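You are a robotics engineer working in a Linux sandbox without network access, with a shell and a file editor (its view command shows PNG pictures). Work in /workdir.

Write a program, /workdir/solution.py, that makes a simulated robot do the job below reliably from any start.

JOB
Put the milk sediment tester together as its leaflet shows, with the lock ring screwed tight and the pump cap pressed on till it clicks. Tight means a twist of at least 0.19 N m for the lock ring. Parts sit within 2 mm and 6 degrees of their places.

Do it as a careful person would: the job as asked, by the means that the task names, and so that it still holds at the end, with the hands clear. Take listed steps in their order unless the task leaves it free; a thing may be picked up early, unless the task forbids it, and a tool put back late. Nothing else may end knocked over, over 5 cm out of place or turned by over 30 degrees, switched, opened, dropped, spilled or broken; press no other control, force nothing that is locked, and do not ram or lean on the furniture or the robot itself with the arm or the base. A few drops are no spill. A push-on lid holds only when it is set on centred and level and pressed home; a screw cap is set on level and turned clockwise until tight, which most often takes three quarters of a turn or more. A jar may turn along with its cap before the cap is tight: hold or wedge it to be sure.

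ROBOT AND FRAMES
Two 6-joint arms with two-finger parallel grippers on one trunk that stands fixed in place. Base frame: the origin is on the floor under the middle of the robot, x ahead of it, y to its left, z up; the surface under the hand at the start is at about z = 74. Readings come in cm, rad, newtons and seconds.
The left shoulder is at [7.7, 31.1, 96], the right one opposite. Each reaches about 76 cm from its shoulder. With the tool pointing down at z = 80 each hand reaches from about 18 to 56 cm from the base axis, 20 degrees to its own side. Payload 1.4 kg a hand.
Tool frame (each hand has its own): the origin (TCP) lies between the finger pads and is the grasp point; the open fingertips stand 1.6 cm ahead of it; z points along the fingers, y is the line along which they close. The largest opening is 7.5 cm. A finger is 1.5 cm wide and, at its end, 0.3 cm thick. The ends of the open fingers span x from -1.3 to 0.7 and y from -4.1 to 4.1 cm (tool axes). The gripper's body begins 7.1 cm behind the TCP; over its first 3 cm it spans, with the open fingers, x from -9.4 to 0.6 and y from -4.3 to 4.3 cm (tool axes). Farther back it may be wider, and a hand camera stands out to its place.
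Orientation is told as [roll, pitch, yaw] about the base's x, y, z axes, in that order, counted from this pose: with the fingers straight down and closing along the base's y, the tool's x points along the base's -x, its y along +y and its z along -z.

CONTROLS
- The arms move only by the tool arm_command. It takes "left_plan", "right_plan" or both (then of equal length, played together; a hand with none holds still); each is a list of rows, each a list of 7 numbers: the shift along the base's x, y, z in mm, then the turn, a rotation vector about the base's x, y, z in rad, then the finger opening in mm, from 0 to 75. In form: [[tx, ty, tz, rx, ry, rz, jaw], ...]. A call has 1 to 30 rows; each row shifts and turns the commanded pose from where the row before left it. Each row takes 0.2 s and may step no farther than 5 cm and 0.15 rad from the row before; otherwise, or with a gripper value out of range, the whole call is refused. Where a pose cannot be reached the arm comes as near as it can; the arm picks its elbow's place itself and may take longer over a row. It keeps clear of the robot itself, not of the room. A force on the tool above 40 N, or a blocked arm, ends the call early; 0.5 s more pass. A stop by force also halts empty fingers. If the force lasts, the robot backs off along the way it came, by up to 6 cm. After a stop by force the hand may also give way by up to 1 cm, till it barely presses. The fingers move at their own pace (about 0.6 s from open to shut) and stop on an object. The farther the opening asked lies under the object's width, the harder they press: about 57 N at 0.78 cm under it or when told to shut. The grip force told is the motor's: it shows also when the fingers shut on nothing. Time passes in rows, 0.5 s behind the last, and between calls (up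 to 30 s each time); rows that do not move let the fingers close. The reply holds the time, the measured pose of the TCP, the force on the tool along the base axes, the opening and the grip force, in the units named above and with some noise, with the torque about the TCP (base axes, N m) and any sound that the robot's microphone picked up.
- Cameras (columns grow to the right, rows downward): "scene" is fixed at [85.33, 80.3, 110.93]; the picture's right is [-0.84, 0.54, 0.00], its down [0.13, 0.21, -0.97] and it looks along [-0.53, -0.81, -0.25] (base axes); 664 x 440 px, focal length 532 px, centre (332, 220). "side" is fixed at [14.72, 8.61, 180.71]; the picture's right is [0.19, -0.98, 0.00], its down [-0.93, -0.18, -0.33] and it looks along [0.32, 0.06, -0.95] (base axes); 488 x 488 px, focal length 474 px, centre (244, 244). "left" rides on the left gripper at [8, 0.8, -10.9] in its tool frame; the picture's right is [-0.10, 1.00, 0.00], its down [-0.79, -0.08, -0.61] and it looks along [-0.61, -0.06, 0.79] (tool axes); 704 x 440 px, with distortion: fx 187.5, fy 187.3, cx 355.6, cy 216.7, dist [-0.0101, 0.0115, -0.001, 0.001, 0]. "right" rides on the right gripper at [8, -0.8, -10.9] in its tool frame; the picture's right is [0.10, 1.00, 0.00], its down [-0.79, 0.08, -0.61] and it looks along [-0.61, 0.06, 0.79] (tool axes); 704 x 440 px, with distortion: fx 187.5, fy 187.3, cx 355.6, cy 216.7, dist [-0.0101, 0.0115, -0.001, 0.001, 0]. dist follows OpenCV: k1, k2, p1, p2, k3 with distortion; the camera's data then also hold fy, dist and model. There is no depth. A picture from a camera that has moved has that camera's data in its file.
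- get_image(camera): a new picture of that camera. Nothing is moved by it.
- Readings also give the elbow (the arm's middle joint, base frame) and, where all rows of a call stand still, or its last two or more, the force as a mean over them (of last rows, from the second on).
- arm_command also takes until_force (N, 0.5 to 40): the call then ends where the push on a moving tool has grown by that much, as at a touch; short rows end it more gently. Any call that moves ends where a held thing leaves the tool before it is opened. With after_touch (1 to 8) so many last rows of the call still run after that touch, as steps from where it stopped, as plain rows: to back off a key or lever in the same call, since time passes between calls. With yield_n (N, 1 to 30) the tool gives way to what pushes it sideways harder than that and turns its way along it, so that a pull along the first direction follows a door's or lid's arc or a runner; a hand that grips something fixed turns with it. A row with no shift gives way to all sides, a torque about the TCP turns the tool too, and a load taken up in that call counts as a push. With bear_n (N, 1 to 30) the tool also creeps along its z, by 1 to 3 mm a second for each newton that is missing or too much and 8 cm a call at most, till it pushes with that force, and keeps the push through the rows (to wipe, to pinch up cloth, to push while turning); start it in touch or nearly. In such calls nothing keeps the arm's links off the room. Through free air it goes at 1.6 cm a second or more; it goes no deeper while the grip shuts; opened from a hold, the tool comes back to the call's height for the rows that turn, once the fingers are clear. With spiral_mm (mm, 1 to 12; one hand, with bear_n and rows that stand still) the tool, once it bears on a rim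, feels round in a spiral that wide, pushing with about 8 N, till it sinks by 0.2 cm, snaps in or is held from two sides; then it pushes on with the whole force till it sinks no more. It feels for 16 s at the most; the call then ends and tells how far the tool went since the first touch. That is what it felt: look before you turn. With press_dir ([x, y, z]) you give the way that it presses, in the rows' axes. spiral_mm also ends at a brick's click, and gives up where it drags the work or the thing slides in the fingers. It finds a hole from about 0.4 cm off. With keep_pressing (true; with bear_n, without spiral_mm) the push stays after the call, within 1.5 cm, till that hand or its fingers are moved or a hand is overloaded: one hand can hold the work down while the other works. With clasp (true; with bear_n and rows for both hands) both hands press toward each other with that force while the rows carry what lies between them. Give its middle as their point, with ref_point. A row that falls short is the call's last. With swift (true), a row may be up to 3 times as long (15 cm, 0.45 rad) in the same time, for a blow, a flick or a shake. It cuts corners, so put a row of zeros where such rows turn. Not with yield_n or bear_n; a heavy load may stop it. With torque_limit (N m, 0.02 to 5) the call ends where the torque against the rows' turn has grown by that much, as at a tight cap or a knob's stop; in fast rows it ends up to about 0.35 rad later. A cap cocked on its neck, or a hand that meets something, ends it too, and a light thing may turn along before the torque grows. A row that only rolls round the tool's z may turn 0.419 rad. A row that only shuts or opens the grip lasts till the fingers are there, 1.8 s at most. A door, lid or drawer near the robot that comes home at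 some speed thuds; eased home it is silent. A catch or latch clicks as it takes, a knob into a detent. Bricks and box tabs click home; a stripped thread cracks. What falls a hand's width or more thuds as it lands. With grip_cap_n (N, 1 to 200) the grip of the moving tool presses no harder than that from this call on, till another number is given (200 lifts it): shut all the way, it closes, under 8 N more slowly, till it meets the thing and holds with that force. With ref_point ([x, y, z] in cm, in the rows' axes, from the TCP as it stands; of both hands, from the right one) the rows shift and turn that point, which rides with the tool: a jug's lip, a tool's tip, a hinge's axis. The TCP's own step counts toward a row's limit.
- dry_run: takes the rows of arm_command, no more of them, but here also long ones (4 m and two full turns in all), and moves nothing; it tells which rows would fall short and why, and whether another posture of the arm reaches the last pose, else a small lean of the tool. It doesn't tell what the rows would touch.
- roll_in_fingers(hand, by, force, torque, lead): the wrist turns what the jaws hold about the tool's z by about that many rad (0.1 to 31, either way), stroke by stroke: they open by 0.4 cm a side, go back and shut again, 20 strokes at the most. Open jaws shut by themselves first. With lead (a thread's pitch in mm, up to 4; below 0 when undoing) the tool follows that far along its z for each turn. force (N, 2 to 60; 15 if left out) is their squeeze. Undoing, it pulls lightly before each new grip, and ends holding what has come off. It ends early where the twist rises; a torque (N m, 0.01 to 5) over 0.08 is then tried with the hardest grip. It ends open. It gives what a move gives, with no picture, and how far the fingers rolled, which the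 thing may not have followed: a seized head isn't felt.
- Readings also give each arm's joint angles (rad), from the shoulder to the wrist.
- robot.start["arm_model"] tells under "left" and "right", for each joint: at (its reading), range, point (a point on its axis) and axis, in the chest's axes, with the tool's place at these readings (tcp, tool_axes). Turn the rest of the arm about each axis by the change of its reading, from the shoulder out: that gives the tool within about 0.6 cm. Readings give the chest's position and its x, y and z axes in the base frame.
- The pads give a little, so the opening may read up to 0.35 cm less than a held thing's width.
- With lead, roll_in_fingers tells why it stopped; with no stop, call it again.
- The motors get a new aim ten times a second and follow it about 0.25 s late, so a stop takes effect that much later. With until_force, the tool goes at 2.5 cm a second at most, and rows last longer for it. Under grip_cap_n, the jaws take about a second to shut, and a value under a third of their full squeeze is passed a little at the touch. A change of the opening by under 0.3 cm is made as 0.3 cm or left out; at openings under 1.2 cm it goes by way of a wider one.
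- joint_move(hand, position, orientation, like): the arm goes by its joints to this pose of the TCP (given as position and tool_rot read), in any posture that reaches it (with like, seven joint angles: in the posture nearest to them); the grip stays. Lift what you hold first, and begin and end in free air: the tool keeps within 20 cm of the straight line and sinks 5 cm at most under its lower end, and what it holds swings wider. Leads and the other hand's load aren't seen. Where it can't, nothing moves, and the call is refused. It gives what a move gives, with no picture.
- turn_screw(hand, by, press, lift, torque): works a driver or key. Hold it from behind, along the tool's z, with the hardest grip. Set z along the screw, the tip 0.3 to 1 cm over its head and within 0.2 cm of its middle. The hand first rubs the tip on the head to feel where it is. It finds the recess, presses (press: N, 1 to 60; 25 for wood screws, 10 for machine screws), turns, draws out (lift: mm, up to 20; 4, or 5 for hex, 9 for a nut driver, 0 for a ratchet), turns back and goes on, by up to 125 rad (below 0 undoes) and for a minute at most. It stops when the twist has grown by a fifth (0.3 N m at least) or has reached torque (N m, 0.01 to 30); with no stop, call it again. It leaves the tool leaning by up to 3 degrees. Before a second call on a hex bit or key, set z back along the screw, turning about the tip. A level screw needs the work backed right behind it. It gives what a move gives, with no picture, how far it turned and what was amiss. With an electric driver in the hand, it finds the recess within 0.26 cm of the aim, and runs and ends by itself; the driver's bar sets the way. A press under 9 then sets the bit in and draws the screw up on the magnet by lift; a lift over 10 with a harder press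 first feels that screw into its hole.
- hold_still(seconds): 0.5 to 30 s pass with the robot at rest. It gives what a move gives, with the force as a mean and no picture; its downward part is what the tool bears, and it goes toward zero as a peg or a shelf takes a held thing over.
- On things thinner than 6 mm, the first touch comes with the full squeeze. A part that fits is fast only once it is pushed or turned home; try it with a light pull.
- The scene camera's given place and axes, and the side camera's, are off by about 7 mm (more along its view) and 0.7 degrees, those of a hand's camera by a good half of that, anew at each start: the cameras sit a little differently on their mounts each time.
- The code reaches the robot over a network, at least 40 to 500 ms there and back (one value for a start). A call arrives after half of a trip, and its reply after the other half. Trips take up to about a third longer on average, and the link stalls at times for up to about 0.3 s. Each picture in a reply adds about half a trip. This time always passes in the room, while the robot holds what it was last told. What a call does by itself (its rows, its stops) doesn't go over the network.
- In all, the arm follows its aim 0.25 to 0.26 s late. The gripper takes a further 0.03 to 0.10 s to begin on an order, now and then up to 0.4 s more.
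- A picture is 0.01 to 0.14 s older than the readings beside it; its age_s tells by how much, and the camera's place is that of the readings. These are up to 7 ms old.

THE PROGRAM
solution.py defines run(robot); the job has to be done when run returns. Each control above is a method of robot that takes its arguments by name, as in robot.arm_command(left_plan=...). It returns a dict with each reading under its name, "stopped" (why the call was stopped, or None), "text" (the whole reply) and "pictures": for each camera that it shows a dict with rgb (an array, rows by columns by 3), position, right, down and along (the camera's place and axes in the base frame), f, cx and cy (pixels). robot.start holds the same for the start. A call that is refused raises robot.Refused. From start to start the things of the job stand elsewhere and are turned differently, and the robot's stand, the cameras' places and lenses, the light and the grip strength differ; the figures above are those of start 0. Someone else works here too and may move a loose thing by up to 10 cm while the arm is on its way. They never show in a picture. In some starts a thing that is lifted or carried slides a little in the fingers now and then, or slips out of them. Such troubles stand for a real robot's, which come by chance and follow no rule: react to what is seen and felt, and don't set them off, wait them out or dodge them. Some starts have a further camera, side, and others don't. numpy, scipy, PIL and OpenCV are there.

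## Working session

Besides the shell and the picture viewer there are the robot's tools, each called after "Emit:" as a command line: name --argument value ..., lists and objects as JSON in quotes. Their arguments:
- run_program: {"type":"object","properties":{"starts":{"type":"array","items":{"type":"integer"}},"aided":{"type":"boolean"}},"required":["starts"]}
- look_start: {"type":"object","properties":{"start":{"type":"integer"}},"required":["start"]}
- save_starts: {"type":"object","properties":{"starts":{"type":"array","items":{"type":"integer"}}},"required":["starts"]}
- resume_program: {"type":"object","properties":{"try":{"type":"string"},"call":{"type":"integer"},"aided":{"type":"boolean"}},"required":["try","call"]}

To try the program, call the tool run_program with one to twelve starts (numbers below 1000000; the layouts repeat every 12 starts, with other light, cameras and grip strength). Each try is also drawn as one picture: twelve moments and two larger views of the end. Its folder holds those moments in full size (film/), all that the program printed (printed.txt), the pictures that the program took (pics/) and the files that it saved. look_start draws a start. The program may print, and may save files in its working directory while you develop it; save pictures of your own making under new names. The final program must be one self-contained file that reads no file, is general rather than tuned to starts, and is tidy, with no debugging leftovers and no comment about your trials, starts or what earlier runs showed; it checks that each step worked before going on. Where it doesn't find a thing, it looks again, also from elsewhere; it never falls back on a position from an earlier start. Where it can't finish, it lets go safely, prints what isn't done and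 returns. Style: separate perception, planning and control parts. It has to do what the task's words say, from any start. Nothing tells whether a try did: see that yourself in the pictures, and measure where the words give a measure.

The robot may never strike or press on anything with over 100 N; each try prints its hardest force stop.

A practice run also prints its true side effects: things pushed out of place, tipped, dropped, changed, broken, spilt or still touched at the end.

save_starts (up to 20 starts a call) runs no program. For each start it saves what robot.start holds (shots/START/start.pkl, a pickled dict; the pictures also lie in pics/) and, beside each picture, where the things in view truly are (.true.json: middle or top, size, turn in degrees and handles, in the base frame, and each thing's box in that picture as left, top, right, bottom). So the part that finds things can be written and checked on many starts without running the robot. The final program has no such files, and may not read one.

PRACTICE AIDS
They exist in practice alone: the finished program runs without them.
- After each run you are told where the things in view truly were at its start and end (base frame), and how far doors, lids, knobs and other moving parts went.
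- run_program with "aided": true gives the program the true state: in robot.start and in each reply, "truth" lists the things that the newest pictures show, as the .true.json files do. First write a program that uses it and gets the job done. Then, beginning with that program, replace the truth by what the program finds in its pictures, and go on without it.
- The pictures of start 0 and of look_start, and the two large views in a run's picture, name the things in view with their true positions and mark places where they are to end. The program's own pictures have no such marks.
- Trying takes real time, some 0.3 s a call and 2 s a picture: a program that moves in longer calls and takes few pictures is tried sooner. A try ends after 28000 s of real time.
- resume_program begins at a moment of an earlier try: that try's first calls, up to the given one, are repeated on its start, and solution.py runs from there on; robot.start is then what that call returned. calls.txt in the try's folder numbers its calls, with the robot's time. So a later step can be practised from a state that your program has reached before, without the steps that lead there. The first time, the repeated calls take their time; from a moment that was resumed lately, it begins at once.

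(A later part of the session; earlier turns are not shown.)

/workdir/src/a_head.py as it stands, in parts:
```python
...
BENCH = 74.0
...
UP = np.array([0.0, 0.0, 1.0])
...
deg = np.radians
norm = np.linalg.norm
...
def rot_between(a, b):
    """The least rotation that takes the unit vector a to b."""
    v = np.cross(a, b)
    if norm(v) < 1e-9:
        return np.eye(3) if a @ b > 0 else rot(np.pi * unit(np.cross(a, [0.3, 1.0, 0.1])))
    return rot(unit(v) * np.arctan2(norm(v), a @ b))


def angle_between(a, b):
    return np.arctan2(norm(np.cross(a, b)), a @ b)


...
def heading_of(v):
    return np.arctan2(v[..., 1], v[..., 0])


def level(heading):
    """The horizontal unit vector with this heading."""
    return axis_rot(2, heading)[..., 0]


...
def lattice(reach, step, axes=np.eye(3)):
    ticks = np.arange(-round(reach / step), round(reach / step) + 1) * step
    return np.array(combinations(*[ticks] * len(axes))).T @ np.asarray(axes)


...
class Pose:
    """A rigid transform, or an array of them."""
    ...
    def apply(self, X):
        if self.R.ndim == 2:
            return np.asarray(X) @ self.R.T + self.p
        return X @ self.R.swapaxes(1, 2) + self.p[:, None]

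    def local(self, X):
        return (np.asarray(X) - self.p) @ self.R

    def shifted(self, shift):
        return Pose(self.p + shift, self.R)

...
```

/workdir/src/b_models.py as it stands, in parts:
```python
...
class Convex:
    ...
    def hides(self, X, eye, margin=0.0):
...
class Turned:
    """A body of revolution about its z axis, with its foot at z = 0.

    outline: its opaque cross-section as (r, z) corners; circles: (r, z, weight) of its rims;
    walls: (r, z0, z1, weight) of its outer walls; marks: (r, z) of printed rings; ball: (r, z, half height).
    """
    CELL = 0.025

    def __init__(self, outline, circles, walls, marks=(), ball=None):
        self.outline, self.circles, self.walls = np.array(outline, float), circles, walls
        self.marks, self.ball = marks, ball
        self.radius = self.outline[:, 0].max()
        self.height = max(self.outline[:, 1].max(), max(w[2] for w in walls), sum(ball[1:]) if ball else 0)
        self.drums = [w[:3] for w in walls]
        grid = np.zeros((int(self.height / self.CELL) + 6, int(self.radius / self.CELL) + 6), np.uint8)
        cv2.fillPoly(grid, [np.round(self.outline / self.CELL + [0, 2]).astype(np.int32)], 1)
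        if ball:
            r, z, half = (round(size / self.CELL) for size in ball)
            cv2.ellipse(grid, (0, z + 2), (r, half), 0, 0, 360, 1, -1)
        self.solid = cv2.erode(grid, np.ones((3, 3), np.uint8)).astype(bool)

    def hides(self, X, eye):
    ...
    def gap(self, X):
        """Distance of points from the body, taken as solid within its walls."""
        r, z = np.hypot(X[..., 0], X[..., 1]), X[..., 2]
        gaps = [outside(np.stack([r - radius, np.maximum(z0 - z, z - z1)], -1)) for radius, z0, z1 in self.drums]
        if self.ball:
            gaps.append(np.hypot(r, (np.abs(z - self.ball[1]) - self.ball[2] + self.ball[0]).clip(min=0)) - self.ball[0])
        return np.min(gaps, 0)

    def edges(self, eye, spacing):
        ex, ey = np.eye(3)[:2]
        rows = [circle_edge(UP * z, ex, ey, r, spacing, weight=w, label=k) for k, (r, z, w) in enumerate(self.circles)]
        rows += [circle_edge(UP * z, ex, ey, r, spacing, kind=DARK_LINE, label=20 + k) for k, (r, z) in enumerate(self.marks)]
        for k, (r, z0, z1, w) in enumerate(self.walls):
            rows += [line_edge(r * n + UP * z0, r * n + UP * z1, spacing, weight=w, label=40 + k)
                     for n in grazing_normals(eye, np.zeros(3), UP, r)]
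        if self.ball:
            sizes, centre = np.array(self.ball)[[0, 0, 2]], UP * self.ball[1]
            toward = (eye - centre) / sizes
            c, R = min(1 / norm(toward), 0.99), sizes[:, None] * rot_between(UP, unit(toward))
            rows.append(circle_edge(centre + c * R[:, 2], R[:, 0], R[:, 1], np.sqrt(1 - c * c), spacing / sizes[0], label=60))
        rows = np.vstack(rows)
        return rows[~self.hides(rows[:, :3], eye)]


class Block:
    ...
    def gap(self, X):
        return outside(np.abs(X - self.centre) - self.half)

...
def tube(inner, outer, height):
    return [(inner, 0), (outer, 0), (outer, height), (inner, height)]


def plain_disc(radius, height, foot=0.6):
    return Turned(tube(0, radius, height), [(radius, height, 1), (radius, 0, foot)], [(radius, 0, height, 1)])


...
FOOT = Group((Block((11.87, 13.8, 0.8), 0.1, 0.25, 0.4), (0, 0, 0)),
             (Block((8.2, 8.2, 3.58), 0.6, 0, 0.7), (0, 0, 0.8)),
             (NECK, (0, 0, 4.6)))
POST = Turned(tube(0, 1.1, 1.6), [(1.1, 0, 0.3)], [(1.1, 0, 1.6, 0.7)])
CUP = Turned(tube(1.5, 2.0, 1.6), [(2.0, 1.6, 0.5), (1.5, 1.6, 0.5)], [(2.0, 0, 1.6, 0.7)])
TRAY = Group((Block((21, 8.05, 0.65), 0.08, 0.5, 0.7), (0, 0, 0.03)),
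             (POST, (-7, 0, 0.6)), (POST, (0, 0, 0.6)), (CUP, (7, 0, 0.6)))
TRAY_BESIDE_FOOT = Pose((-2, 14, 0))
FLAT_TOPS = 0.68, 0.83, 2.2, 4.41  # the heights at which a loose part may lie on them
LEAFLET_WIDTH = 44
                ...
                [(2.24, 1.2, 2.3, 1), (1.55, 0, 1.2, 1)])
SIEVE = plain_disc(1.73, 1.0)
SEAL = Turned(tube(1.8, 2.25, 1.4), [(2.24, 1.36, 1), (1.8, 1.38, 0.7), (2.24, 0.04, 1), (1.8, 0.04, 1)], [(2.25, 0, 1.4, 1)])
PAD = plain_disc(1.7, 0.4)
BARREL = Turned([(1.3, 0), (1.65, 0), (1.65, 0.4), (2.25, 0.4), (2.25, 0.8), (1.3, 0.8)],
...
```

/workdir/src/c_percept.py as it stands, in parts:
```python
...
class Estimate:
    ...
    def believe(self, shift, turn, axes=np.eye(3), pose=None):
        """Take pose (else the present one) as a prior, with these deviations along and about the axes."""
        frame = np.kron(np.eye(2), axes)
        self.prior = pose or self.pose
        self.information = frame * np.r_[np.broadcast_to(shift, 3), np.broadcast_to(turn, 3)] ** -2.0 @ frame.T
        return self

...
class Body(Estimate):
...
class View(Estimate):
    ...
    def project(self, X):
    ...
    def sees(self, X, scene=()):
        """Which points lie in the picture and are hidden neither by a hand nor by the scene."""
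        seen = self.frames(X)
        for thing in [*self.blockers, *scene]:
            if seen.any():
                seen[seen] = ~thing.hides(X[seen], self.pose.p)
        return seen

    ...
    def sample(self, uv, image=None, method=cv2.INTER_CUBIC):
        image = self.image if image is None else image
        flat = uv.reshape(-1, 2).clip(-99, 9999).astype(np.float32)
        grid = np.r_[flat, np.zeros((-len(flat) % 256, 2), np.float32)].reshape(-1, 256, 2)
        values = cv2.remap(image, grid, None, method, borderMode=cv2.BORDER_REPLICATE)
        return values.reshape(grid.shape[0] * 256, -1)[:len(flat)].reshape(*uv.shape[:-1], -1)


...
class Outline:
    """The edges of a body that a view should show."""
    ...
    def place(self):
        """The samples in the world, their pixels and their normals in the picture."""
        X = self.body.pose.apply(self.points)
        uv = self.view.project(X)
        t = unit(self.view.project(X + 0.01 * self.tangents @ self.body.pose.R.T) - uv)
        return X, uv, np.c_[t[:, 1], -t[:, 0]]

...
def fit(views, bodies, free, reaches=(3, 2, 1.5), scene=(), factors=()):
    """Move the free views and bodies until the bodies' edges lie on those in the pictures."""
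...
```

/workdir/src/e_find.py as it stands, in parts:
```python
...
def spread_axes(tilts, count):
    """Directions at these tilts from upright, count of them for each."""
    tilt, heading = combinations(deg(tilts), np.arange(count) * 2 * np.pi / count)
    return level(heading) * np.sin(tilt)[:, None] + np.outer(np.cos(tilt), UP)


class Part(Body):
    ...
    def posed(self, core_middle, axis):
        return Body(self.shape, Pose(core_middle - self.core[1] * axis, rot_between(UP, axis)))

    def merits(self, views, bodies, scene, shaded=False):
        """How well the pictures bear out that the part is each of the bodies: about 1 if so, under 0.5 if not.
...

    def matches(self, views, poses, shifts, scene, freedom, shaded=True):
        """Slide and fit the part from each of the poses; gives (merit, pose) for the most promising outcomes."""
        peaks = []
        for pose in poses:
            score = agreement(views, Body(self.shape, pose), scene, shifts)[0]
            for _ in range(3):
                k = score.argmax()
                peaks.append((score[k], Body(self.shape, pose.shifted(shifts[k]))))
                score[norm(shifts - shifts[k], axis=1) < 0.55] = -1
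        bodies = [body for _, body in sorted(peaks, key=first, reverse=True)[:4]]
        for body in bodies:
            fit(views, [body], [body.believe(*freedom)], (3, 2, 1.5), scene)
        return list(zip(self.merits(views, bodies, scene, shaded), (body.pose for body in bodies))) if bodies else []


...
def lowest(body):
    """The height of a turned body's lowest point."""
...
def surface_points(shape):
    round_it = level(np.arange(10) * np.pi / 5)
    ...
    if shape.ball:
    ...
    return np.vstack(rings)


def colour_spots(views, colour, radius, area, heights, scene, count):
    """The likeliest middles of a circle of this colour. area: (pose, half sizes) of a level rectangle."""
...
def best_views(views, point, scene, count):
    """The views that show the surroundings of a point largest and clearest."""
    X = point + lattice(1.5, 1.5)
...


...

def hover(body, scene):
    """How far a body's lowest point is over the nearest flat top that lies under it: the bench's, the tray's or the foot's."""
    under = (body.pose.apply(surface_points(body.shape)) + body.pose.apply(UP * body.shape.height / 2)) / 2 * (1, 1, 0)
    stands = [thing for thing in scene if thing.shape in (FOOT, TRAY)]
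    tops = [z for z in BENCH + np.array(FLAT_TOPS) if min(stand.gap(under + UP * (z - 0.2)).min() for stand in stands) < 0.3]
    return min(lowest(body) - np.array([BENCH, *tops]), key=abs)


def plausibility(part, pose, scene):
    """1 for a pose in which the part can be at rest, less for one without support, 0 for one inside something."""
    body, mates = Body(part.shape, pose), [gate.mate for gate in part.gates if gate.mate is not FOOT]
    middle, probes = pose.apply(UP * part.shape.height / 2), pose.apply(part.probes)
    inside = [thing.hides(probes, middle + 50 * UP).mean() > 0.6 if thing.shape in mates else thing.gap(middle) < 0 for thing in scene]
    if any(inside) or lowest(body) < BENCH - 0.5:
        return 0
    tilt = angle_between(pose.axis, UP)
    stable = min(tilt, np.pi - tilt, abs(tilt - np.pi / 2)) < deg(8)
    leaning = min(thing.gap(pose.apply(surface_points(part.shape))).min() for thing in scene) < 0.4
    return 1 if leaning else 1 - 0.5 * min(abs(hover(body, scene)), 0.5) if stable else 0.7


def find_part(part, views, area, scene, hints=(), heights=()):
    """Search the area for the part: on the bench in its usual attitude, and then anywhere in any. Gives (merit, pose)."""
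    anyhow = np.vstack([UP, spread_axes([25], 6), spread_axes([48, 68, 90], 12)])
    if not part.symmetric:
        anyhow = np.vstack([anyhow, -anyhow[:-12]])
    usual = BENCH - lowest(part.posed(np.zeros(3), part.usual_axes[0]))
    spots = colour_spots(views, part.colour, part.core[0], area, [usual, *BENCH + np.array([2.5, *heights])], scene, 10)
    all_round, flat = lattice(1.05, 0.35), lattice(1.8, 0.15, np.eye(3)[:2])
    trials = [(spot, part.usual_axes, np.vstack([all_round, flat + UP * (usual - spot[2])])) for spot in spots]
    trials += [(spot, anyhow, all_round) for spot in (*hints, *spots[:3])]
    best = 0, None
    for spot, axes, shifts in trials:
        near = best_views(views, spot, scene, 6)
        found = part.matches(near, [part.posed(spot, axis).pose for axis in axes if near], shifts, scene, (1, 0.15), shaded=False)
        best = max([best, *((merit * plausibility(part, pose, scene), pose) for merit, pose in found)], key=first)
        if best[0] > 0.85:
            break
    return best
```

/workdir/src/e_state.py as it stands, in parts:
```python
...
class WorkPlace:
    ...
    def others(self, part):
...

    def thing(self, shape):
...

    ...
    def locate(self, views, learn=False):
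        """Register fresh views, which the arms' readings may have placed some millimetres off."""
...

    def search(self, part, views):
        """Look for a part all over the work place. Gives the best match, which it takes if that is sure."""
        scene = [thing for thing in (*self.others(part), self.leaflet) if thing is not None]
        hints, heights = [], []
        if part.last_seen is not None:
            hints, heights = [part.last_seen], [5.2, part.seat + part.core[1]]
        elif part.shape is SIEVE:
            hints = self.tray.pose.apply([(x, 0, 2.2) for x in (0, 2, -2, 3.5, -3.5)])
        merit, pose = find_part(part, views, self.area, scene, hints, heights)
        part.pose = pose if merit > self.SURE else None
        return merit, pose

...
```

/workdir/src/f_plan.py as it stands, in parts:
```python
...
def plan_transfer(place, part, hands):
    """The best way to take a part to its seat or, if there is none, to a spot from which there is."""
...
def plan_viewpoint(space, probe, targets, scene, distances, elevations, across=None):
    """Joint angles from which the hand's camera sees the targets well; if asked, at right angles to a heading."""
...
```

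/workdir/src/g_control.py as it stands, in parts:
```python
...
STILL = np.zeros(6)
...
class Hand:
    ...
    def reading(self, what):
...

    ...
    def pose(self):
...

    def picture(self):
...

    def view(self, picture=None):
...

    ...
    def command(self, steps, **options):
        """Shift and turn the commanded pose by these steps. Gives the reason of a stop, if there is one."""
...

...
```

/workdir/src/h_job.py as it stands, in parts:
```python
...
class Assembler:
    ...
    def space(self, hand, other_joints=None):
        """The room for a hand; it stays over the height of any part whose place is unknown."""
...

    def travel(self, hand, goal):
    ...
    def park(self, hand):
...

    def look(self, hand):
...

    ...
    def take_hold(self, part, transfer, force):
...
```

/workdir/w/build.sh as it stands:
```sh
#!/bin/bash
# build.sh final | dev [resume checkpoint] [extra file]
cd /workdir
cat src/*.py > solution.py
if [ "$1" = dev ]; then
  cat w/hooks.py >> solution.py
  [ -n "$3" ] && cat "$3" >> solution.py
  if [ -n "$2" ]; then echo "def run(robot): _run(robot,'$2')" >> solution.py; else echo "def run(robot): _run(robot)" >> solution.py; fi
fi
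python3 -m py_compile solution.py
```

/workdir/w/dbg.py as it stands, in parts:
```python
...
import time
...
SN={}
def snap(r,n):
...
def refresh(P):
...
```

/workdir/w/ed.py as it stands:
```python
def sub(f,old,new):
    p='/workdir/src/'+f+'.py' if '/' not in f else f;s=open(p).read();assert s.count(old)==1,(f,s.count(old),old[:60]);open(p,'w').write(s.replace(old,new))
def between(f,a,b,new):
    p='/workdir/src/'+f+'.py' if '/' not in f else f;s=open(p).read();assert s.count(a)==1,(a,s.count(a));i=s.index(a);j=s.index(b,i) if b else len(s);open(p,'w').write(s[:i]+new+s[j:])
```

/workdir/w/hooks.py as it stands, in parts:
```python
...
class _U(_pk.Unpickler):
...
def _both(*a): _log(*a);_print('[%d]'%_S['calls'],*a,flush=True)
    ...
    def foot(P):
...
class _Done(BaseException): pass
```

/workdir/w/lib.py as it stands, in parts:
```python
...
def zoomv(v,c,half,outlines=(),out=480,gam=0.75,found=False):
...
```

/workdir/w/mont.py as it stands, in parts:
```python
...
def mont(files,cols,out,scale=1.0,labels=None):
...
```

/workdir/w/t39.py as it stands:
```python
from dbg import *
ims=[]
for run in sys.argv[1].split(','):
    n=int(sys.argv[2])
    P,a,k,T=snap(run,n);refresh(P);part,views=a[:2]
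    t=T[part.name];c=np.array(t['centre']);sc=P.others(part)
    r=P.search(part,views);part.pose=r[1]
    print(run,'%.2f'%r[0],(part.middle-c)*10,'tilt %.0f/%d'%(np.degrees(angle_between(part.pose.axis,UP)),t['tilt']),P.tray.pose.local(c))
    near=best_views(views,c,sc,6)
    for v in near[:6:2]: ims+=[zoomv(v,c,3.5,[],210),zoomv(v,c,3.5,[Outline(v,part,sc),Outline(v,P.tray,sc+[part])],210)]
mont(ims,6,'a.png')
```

View /workdir/w/a.png

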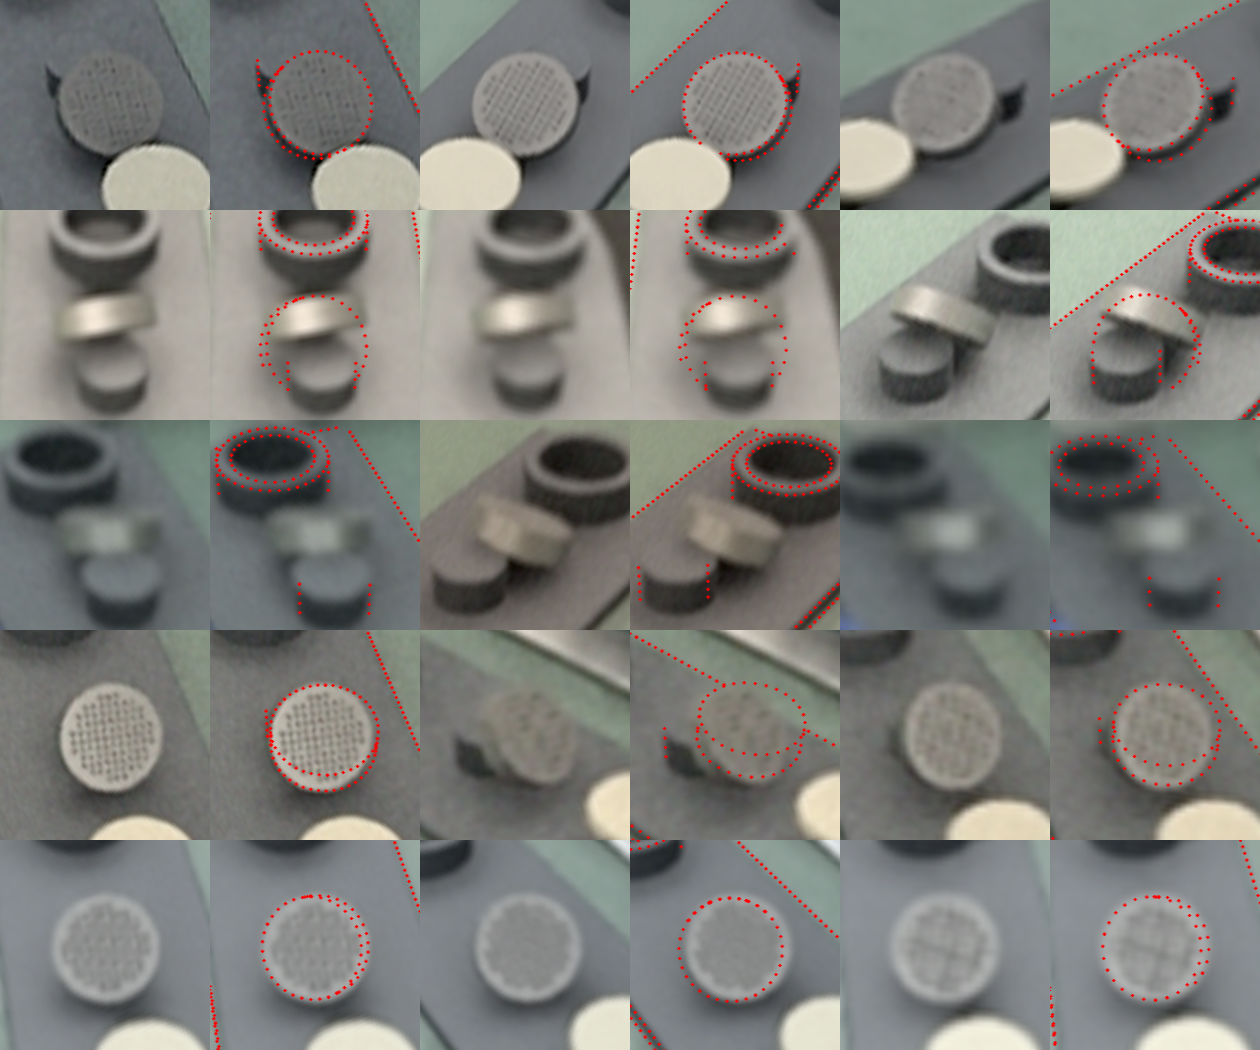

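```bash
cd /workdir/w; export OMP_NUM_THREADS=1 OPENBLAS_NUM_THREADS=1; cat > e1.py <<'E'
from ed import *
between('e_find','def hover(',None,'''def hover(body, scene):
    """How far a body's lowest point is over the nearest flat top that lies under it: the bench's, the tray's or the foot's."""
    under = (body.pose.apply(surface_points(body.shape)) + body.pose.apply(UP * body.shape.height / 2)) / 2 * (1, 1, 0)
    tops = [z for thing in scene for z in FLAT_TOPS.get(thing.shape, ()) if thing.gap(under + UP * (BENCH + z - 0.2)).min() < 0.3]
    return min(lowest(body) - BENCH - np.array([0, *tops]), key=abs)


def plausibility(part, pose, scene):
    """1 for a pose in which the part can be at rest, less for one without support, 0 for one inside something."""
    body, mates = Body(part.shape, pose), [gate.mate for gate in part.gates if gate.mate is not FOOT]
    probes = pose.apply(part.probes)
    gaps = [thing.gap(np.vstack([pose.apply(surface_points(part.shape)), probes])).min() for thing in scene]
    inside = [thing.hides(probes, pose.p + 50 * UP).mean() > 0.6 if thing.shape in mates else gap < -0.4 for thing, gap in zip(scene, gaps)]
    if any(inside) or lowest(body) < BENCH - 0.5:
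        return 0
    tilt = angle_between(pose.axis, UP)
    if min(tilt, np.pi - tilt, abs(tilt - np.pi / 2)) > deg(8):
        return 1 if min(gaps) < 0.4 else 0.7
    return 1 if min(gaps) < 0.4 else 1 - 0.5 * min(abs(hover(body, scene)), 0.5)


def find_part(part, views, area, scene, hints=(), heights=()):
    """Search the area for the part: at rest in its usual attitude, at rest in any, and then anyhow. Gives (merit, pose)."""
    anyhow = np.vstack([UP, spread_axes([15, 30], 12), spread_axes([45, 60, 75, 90], 18)])
    if not part.symmetric:
        anyhow = np.vstack([anyhow, -anyhow[:-18]])
    usual = -lowest(part.posed(np.zeros(3), part.usual_axes[0]))
    spots = colour_spots(views, part.colour, part.core[0], area, BENCH + np.array([usual, 2.5, *heights]), scene, 10)
    flat = np.eye(3)[:2]
    trials = [*((hint, anyhow, lattice(3.4, 0.2, flat)) for hint in hints if part.symmetric),
              *((spot, part.usual_axes, lattice(1.8, 0.15, flat)) for spot in spots),
              *((spot, anyhow, lattice(1.2, 0.2, flat)) for spot in spots[:2]),
              *((spot, anyhow, lattice(1.05, 0.35)) for spot in (*hints, *spots[:2]))]
    best = 0, None
    for spot, axes, shifts in trials:
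        near = best_views(views, spot, scene, 6)
        bodies = [part.posed(spot, axis) for axis in axes if near]
        poses = [body.pose if shifts[:, 2].any() else body.pose.shifted(-hover(body, scene) * UP) for body in bodies]
        found = part.matches(near, poses, shifts, scene, (0.5, 0.1), shaded=False, count=3 + len(poses) // 12)
        best = max([best, *((merit * plausibility(part, pose, scene), pose) for merit, pose in found)], key=first)
        if best[0] > 0.85:
            break
    return best
''')
sub('e_find','def matches(self, views, poses, shifts, scene, freedom, shaded=True):','def matches(self, views, poses, shifts, scene, freedom, shaded=True, count=4):')
sub('e_find','reverse=True)[:4]]','reverse=True)[:count]]')
sub('e_state','hints = self.tray.pose.apply([(x, 0, 2.2) for x in (0, 2, -2, 3.5, -3.5)])','hints = [self.tray.pose.apply(2.3 * UP)]')
sub('b_models','FLAT_TOPS = 0.68, 0.83, 2.2, 4.41  # the heights at which a loose part may lie on them','FLAT_TOPS = {FOOT: (0.83, 4.41), TRAY: (0.68, 2.2)}  # the heights at which a loose part may lie on them')
sub('b_models','[(1.1, 0, 0.3)], [(1.1, 0, 1.6, 0.7)])','[(1.1, 0, 0.3), (1.1, 1.56, 0.2)], [(1.1, 0, 1.6, 0.7)])')
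sub('b_models','''    walls: (r, z0, z1, weight) of its outer walls; marks: (r, z) of printed rings; ball: (r, z, half height).
''','''    walls: (r, z0, z1, weight) of its outer walls; marks: (r, z) of printed rings; ball: (r, z, half height);
    creases: the share of its weight that a rim keeps where it lies between two visible faces.
''')
sub('b_models','''marks=(), ball=None):
        self.outline, self.circles, self.walls = np.array(outline, float), circles, walls
        self.marks, self.ball = marks, ball
''','''marks=(), ball=None, creases=1.0):
        self.outline, self.circles, self.walls = np.array(outline, float), circles, walls
        self.marks, self.ball, self.creases = marks, ball, creases
''')
sub('b_models','''enumerate(self.circles)]
''','''enumerate(self.circles)]
        for rim in rows:
            facing = (eye - rim[:, :3]) * (rim[:, :3] - UP * self.height / 2)
            rim[(facing[:, :2].sum(1) > 0) & (facing[:, 2] > 0), 7] *= self.creases
''')
sub('b_models','''def plain_disc(radius, height, foot=0.6):
    return Turned(tube(0, radius, height), [(radius, height, 1), (radius, 0, foot)], [(radius, 0, height, 1)])
''','''def plain_disc(radius, height, foot, creases):
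    return Turned(tube(0, radius, height), [(radius, height, 1), (radius, 0, foot)], [(radius, 0, height, 1)], creases=creases)
''')
sub('b_models','plain_disc(1.73, 1.0)','plain_disc(1.73, 1.0, 0.6, 1)')
sub('b_models','plain_disc(1.7, 0.4)','plain_disc(1.7, 0.4, 1, 0.3)')
E
python3 e1.py; time python3 t39.py 033_start121,033_start122,033_start128,033_start130,033_start131,032_start1,032_start2,033_start120,033_start123 8
```

```text
033_start121 0.79 [-0.14 -0.79 -0.4 ] tilt 31/31 [-2.39 -0.27  2.06]
033_start122 0.86 [-13.24   3.23 -15.76] tilt 16/49 [1.76 0.13 2.37]
033_start128 0.77 [  79.53 -372.65   10.09] tilt 31/29 [ 3.06 -0.35  1.96]
033_start130 1.23 [-1.97 -1.19  0.3 ] tilt 40/49 [-1.66 -0.24  2.35]
033_start131 1.15 [-0.73 -0.07 -1.13] tilt 44/48 [-1.69  0.39  2.34]
032_start1 0.75 [ 0.08 -1.38 -0.12] tilt 37/31 [-2.36 -0.24  2.07]
032_start2 0.85 [120.28 -39.89 -14.78] tilt 34/49 [1.73 0.12 2.36]
033_start120 0.96 [-0.94 -2.08 -0.71] tilt 3/0 [0.22 0.04 2.68]
033_start123 0.97 [-2.1   1.44 -0.  ] tilt 4/0 [-0.03 -0.53  2.66]
real	1m44.314s
user	1m43.174s
sys	0m0.496s
```

```bash
cd /workdir/w; export OMP_NUM_THREADS=1 OPENBLAS_NUM_THREADS=1; cat > t40.py <<'E'
from dbg import *
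ims=[]
for run in sys.argv[1].split(','):
    n=int(sys.argv[2])
    P,a,k,T=snap(run,n);refresh(P);part,views=a[:2]
    t=T[part.name];c=np.array(t['centre']);sc=P.others(part)
    loc=P.tray.pose.local(c);az=heading_of(P.tray.pose.R@(loc*(1,1,0)));ax=level(az)*np.sin(deg(t['tilt']))+UP*np.cos(deg(t['tilt']))
    b=Body(SIEVE,Pose(c-.5*ax,rot_between(UP,ax)));near=best_views(views,c,sc,6)
    m0=part.merits(near,[b],sc)[0];fit(near,[b],[b.believe(.5,.1)],(3,2,1.5),sc)
    print(run,'true %.2f fit %.2f'%(m0,part.merits(near,[b],sc)[0]),(b.pose.apply(UP*.5)-c)*10,np.degrees(angle_between(ax,b.pose.axis)),plausibility(part,b.pose,sc),[round(part.merits([v],[b],sc)[0],2) for v in near])
    for v in near[:6:2]: ims+=[zoomv(v,c,3,[Outline(v,b,sc)],210)]
    r=P.search(part,views);part.pose=r[1];near=best_views(views,part.middle,sc,6);print('   found %.2f'%r[0],part.middle,[round(part.merits([v],[part],sc)[0],2) for v in near])
    for v in near[:6:2]: ims+=[zoomv(v,part.middle,3,[Outline(v,part,sc)],210)]
mont(ims,6,'a.png')
E
python3 t40.py 033_start122,033_start128,032_start2,033_start121 8
```

```text
033_start122 true 0.50 fit 0.45 [-0.63  0.41 -0.49] 4.36647856851604 1 [np.float64(0.32), np.float64(0.54), np.float64(0.35), np.float64(0.29), np.float64(0.5), np.float64(0.27)]
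   found 0.86 [50.38  9.52 74.82] [np.float64(0.72), np.float64(0.85), np.float64(0.82), np.float64(0.63), np.float64(0.57), np.float64(0.7)]
033_start128 true 0.38 fit 0.50 [-3.15 -1.13  0.62] 4.861472949370074 1 [np.float64(0.53), np.float64(0.37), np.float64(0.71), np.float64(0.3), np.float64(0.38), np.float64(0.18)]
   found 0.77 [ 65.45 -28.66  77.01] [np.float64(0.9), np.float64(0.44), np.float64(0.45), np.float64(0.76), np.float64(0.45), np.float64(0.22)]
032_start2 true 0.54 fit 0.49 [-0.07  0.42 -0.26] 4.326483365664652 1 [np.float64(0.42), np.float64(0.48), np.float64(0.46), np.float64(0.2), np.float64(0.61), np.float64(0.25)]
   found 0.85 [63.73  5.21 74.92] [np.float64(0.78), np.float64(0.79), np.float64(0.75), np.float64(0.78), np.float64(0.55), np.float64(0.71)]
033_start121 true 0.72 fit 0.79 [-0.16 -0.76 -0.33] 2.905032503240562 1 [np.float64(0.72), np.float64(0.54), np.float64(1.0), np.float64(0.51), np.float64(0.78), np.float64(0.55)]
   found 0.79 [47.59  3.62 76.06] [np.float64(0.69), np.float64(0.54), np.float64(1.02), np.float64(0.51), np.float64(0.8), np.float64(0.54)]
```

View /workdir/w/a.png

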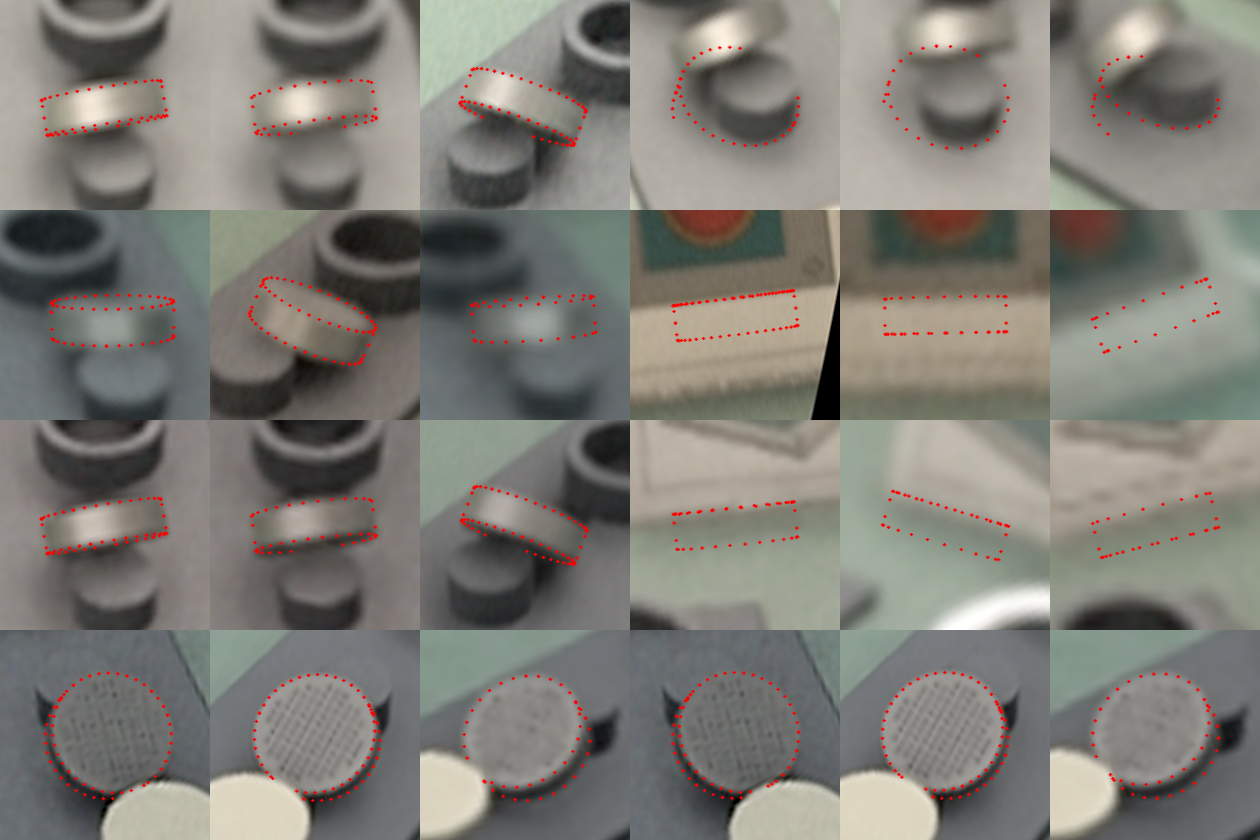

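```bash
cd /workdir/w; export OMP_NUM_THREADS=1 OPENBLAS_NUM_THREADS=1; cat > t41.py <<'E'
from dbg import *
# rectify side views onto the foot's y=0 plane
c=[]
for run in ('032_start6','032_start1','031_start3','031_start0','031_start5'):
    snap(run,1)
    for n,s in list(SN[run].items())[:60]:
        if s[1]!='track_held' or n%4: continue
        P,a,k,T=snap(run,n)
        for v in a[1][1:]:
            e=P.foot.pose.local(v.pose.p)-(8,0,1.5)
            if v.sees(P.foot.pose.apply([(8,0,1.5),(8,0,2.5)]),[P.foot]).all(): c.append((abs(e[1])/norm(e)/norm(e)**.3,run,n))
c.sort(reverse=True);ims=[];seen={}
for _,run,n in c:
    if seen.get(run,0)>=1: continue
    seen[run]=seen.get(run,0)+1
    P,a,k,T=snap(run,n);v=a[1][1];P.locate([v]);print(run,n,P.foot.pose.local(v.pose.p))
    x,z=np.meshgrid(np.arange(3,11,1/70),np.arange(4.5,-.5,-1/70))
    im=v.sample(v.project(P.foot.pose.apply(np.stack([x,0*x,z],-1).reshape(-1,3)))).reshape(*x.shape,3).clip(0,255).astype(np.uint8).copy()
    for X in range(3,11):
        for Z in range(0,5): cv2.circle(im,(int((X-3)*70),int((4.5-Z)*70)),2,(255,0,0),-1)
    ims.append(im)
mont(ims[:4],2,'a.png')
E
python3 t41.py
```

```text
031_start0 16 [  4.98 -18.2   15.33]
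032_start6 24 [-5.22 18.81 15.48]
032_start1 52 [-10.27  18.16  14.34]
031_start5 16 [-9.86 16.93 15.38]
031_start3 16 [-9.85 17.02 15.62]
```

View /workdir/w/a.png

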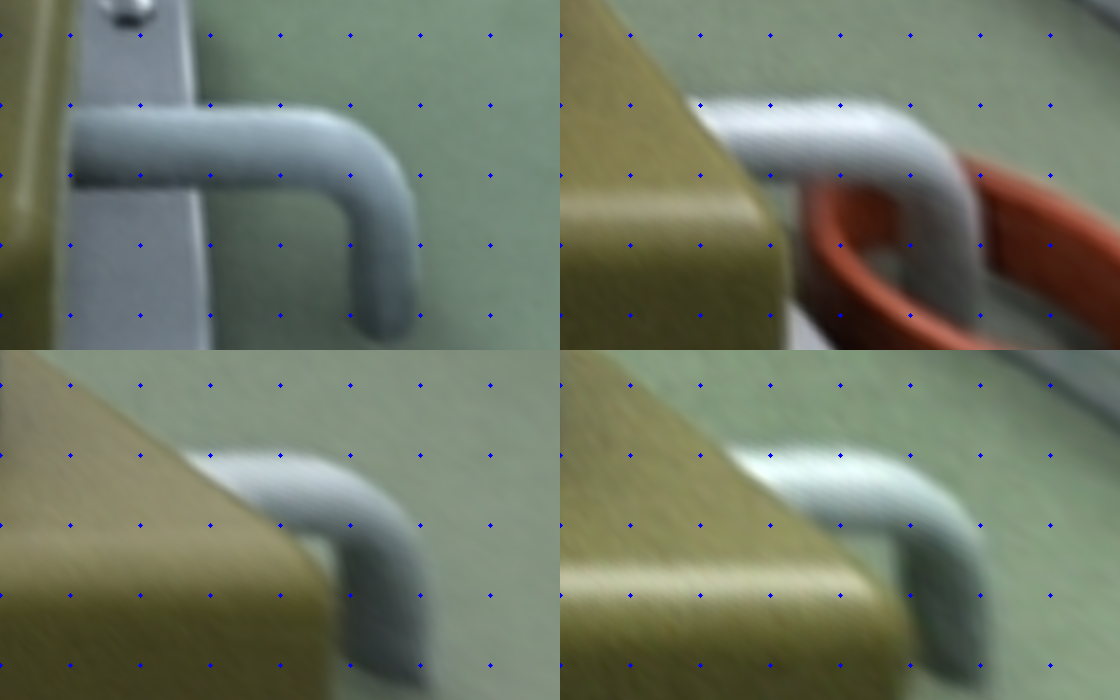

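```bash
cd /workdir; ls runs/032_start6/ck_*; grep -n "held seal\|search seal" runs/032_start6/log.txt | tail -12 | cut -c1-170; cat > w/x_slide.py <<'E'
def _exp(self):
    part=self.place.next_part;t=plan_transfer(self.place,part,self.hands);h=t.hand
    self.take_hold(part,t,6)
    def show(tag):
        h.picture();T=_S['truth'][part.name]
        _both(tag,'ring',self.place.foot.pose.local(T['centre']),T['tilt'],'tool',self.place.foot.pose.local(h.pose.p),'F',h.reading('wrist_force'),'open',h.opening)
    show('gripped')
    for k in range(9):
        st=h.command([np.r_[self.place.foot.pose.R[:,0]*0.25,0,0,0]]*2+[STILL]*2);show('slide %d %s'%(k,st and st[:70]))
        if st: break
    raise _Done()
Assembler.assemble=_exp
E
w/build.sh dev /workdir/runs/032_start6/ck_244.pkl w/x_slide.py
```

```text
runs/032_start6/ck_193.pkl
runs/032_start6/ck_244.pkl
runs/032_start6/ck_259.pkl
runs/032_start6/ck_274.pkl
runs/032_start6/ck_290.pkl
runs/032_start6/ck_300.pkl
runs/032_start6/ck_310.pkl
runs/032_start6/ck_320.pkl
runs/032_start6/ck_335.pkl
runs/032_start6/ck_345.pkl
runs/032_start6/ck_363.pkl
runs/032_start6/ck_384.pkl
runs/032_start6/ck_400.pkl
runs/032_start6/ck_421.pkl
runs/032_start6/ck_437.pkl
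runs/032_start6/ck_439.pkl
runs/032_start6/ck_452.pkl
runs/032_start6/ck_46.pkl
runs/032_start6/ck_468.pkl
runs/032_start6/ck_489.pkl
runs/032_start6/ck_519.pkl
runs/032_start6/ck_53.pkl
runs/032_start6/ck_532.pkl
runs/032_start6/ck_62.pkl
107:[413 849s] #66 held seal r 0.22 off [ 2.2  1.9 -2.3] tilt 14.1/0 true off [ 94.   3. -81.] in hand [0.32 0.03 2.41]
108:[413 849s] #67 search seal ring 2 0.65 [ 56.41 -14.6   74.03] 
109:[421 877s] #68 search seal ring 4 0.82 [ 56.45 -14.6   73.96]  est-true [ 0.6  1.1 -0.4] tilt 1/0
116:[437 907s] #72 held seal r 0.82 off [ 94.3   8.5 -67.7] tilt 36.0/34  est-true [ 0.9  2.6 -1.5] tilt 36/34 in hand [-0.07  0.01  2.36]
122:[452 950s] #73 search seal ring 2 0.91 [ 55.53 -14.69  73.89]  est-true [ 0.2  1.1 -1.1] tilt 1/0
129:[467 978s] #77 held seal r 0.65 off [ 83.3  -1.8 -60. ] tilt 9.0/55  est-true [ 0.7  0.  -0.6] tilt 9/55 in hand [-0.23  0.02  2.18]
133:[481 1017s] #78 held seal r 0.28 off [ 1.2  0.  -0.8] tilt 11.3/0 true off [ 96.   1. -81.] in hand [-0.23  0.02  2.18]
134:[481 1017s] #79 search seal ring 2 0.59 [ 56.68 -14.88  73.94] 
135:[489 1044s] #80 search seal ring 4 0.77 [ 56.74 -14.86  73.87]  est-true [ 1.4  0.5 -1.3] tilt 1/0
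143:[518 1100s] #85 held seal r 0.77 off [ 93.8  -3.6 -63.2] tilt 27.6/37  est-true [0.7 0.7 2.5] tilt 28/37 in hand [0.25 0.04 2.44]
147:[532 1140s] #86 search seal ring 2 0.84 [ 56.16 -15.42  73.92]  est-true [ 0.6 -0.2 -0.8] tilt 0/0
154:[549 1172s] #90 held seal r 0.83 off [ 90.  -10.7 -68.8] tilt 29.7/28  est-true [ 2.   0.  -1.2] tilt 30/28 in hand [-0.16  0.01  2.06]
```

Emit:
resume_program --try "032_start6" --call 244 --aided true

```text
start 6: the program ran to its end; ended at 493 s after 35 calls; force stops 0; side effects: sed seal is still touched; picture: runs/034_start6/film.png
truly, at the start (base frame, cm): drain insert middle [52.3, 13.5, 75.1], turned -99.0 degrees; sieve disc middle [45.1, -0.7, 76.7], turned -91.0 degrees; seal ring middle [55.6, -14.2, 74.7], turned -24.0 degrees; filter pad middle [38.0, -1.0, 76.4], turned -90.0 degrees; tester barrel middle [36.3, -21.2, 79.0], turned -103.0 degrees; lock ring middle [32.2, -13.2, 76.2], turned 24.0 degrees; pump cap middle [45.3, -30.8, 76.4], turned -64.0 degrees; test sample middle [34.0, 36.0, 78.0], turned -90.0 degrees; test sample middle [34.0, 43.5, 78.0], turned -90.0 degrees; test sample middle [34.0, 28.5, 78.0], turned -90.0 degrees; test sample middle [41.5, 36.0, 78.0], turned -90.0 degrees; test sample middle [41.5, 43.5, 78.0], turned -90.0 degrees; test sample middle [41.5, 28.5, 78.0], turned -90.0 degrees; test sample middle [49.0, 43.5, 78.0], turned -90.0 degrees; test sample middle [49.0, 28.5, 78.0], turned -90.0 degrees; test sample middle [56.5, 36.0, 78.0], turned -90.0 degrees
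truly, at the end (base frame, cm): drain insert middle [47.0, -15.0, 80.9], turned -105.0 degrees; sieve disc middle [47.1, -14.9, 82.2], turned -112.0 degrees; seal ring middle [56.6, -14.2, 74.7], turned -24.0 degrees; filter pad middle [38.0, -1.0, 76.4], turned -90.0 degrees; tester barrel middle [36.3, -21.2, 79.0], turned -103.0 degrees; lock ring middle [32.2, -13.2, 76.2], turned 24.0 degrees; pump cap middle [45.3, -30.8, 76.4], turned -64.0 degrees; leaflet middle [73.2, -20.4, 87.3], turned -90.0 degrees; test sample middle [34.0, 36.0, 78.0], turned -90.0 degrees; test sample middle [34.0, 28.5, 78.0], turned -90.0 degrees; test sample middle [34.0, 43.5, 78.0], turned -90.0 degrees; test sample middle [41.5, 36.0, 78.0], turned -90.0 degrees; test sample middle [41.5, 28.5, 78.0], turned -90.0 degrees; test sample middle [41.5, 43.5, 78.0], turned -90.0 degrees; test sample middle [49.0, 28.5, 78.0], turned -90.0 degrees; test sample middle [49.0, 43.5, 78.0], turned -90.0 degrees
[261] gripped ring [8.57 0.59 0.74] 0 tool [8.39 0.78 2.01] F [2.1 0.9 0.2] open 4.44
[263] slide 0 None ring [8.97 0.69 0.74] 0 tool [8.72 0.87 2.04] F [-3.3 -1.2 -0.4] open 4.44
[265] slide 1 None ring [9.37 0.79 0.74] 0 tool [9.22 0.89 2.04] F [-4.2 -1.6 -0.8] open 4.44
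[267] slide 2 None ring [9.47 0.69 0.74] 1 tool [9.33 0.8  2.03] F [-4.6 -1.6  1.1] open 4.44
[269] slide 3 None ring [9.47 0.69 0.74] 1 tool [9.41 0.77 2.06] F [-6.2 -0.8  0.2] open 4.4
[271] slide 4 None ring [9.47 0.69 0.74] 1 tool [9.46 0.75 2.06] F [-6.6 -1.5  1.5] open 4.4
[273] slide 5 None ring [9.57 0.69 0.74] 1 tool [9.49 0.73 2.03] F [-6.2 -0.8  2.1] open 4.4
[275] slide 6 None ring [9.57 0.69 0.74] 1 tool [9.53 0.73 2.03] F [-7.4 -0.4  2.5] open 4.4
[277] slide 7 None ring [9.57 0.69 0.74] 1 tool [9.58 0.73 2.02] F [-8.3 -1.4  2.9] open 4.4
[279] slide 8 None ring [9.57 0.69 0.74] 1 tool [9.63 0.72 2.02] F [-13.6  -2.7   5.9] open 4.4
[279] TRUE off drai [0 0 0] siev [1 1 0] seal [ 96   8 -81] filt [-90 140 -65] test [-107  -62  -91] lock [-148   18  -61] pump [ -17 -158 -197]
[279] END real 27s cpu 3s stack 2
```

```bash
cd /workdir; cat > w/x_tip.py <<'E'
def _exp(self):
    P=self.place;pt=P.foot.pose.apply((8.5,0,0.6));n=0
    for h in self.hands[::-1]:
        self.park(h.other)
        for els,ds in (([14,20],[11,13,16]),([22,28],[10,12,15])):
            try:
                q=plan_viewpoint(self.space(h),h.view(h.first_shot[0]),pt+lattice(.5,.5),P.things,ds,els,0.0)
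            except Failure as f: _both(h.name,f);continue
            self.travel(h,q);v=self.look(h);P.locate([v]);_both(h.name,P.foot.pose.local(v.pose.p))
            x,z=np.meshgrid(np.arange(5,12,1/70),np.arange(3.8,-1.2,-1/70))
            im=v.sample(v.project(P.foot.pose.apply(np.stack([x,0*x,z],-1).reshape(-1,3)))).reshape(*x.shape,3).clip(0,255).astype(np.uint8).copy()
            for X in range(5,12):
                for Z in range(-1,4): cv2.circle(im,(int((X-5)*70),int((3.8-Z)*70)),2,(255,0,0),-1)
            cv2.imwrite('tip%d.png'%n,im[:,:,::-1]);n+=1
    raise _Done()
Assembler.assemble=_exp
E
w/build.sh dev /workdir/runs/032_start2/ck_46.pkl w/x_tip.py; ls runs/032_start1/ck_* | head -3;  w/build.sh dev /workdir/runs/031_start0/ck_46.pkl w/x_tip.py; ls runs/031_start0/ck_46.pkl
```

```text
runs/032_start1/ck_136.pkl
runs/032_start1/ck_186.pkl
runs/032_start1/ck_265.pkl
runs/031_start0/ck_46.pkl
```

Emit:
resume_program --try "031_start0" --call 46 --aided true

```text
start 0: the program ran to its end; ended at 115 s after 23 calls; force stops 0; side effects: none; picture: runs/035_start0/film.png
truly, at the start (base frame, cm): drain insert middle [59.2, 19.8, 75.1], turned -151.0 degrees; sieve disc middle [59.4, 9.6, 76.7], turned -125.0 degrees; seal ring middle [42.6, 3.3, 74.7], turned -149.0 degrees; filter pad middle [55.0, 14.6, 76.4], turned -140.0 degrees; tester barrel middle [34.6, -6.0, 79.0], turned -52.0 degrees; lock ring middle [38.8, -29.3, 76.2], turned -174.0 degrees; pump cap middle [50.0, -15.2, 76.4], turned -169.0 degrees; clamp knob middle [16.6, -27.2, 75.1], turned -135.0 degrees; rubber stopper middle [12.5, -34.4, 75.9], turned -135.0 degrees; stand cover middle [20.9, -43.5, 75.5], turned -135.0 degrees
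truly, at the end (base frame, cm): drain insert middle [59.2, 19.8, 75.1], turned -151.0 degrees; sieve disc middle [59.4, 9.6, 76.7], turned -125.0 degrees; seal ring middle [42.6, 3.3, 74.7], turned -149.0 degrees; filter pad middle [55.0, 14.6, 76.4], turned -140.0 degrees; tester barrel middle [34.6, -6.0, 79.0], turned -52.0 degrees; lock ring middle [38.8, -29.3, 76.2], turned -174.0 degrees; pump cap middle [50.0, -15.2, 76.4], turned -169.0 degrees; leaflet middle [73.8, -15.9, 87.3], turned -136.0 degrees; clamp knob middle [16.6, -27.2, 75.1], turned -135.0 degrees; stand cover middle [20.9, -43.5, 75.5], turned -135.0 degrees; rubber stopper middle [12.5, -34.4, 75.9], turned -135.0 degrees; leaflet middle [33.1, -61.4, 87.3], turned -135.0 degrees; test sample middle [83.1, 27.9, 78.0], turned -135.0 degrees; test sample middle [77.8, 33.2, 78.0], turned -135.0 degrees
[52] right [ 3.46 -8.37  4.83]
[57] right [16.06 -7.31  6.5 ]
[62] left [  0.72 -13.31   5.03]
[69] left [-1.09 10.12  6.68]
[69] TRUE off drai [ 84 213 -59] siev [ 86 111 -55] seal [-82  48 -81] filt [ 42 161 -65] test [-162  -45  -91] lock [-120 -278  -61] pump [  -8 -137 -197]
[69] END real 16s cpu 3s stack 0
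```

```bash
cd /workdir/runs/035_start0; python3 -c "
import cv2,numpy as np
i=[cv2.imread('tip%d.png'%k) for k in range(4)]
cv2.imwrite('/workdir/w/a.png',np.vstack([np.hstack(i[:2]),np.hstack(i[2:])]))"
```

```text
(no output)
```

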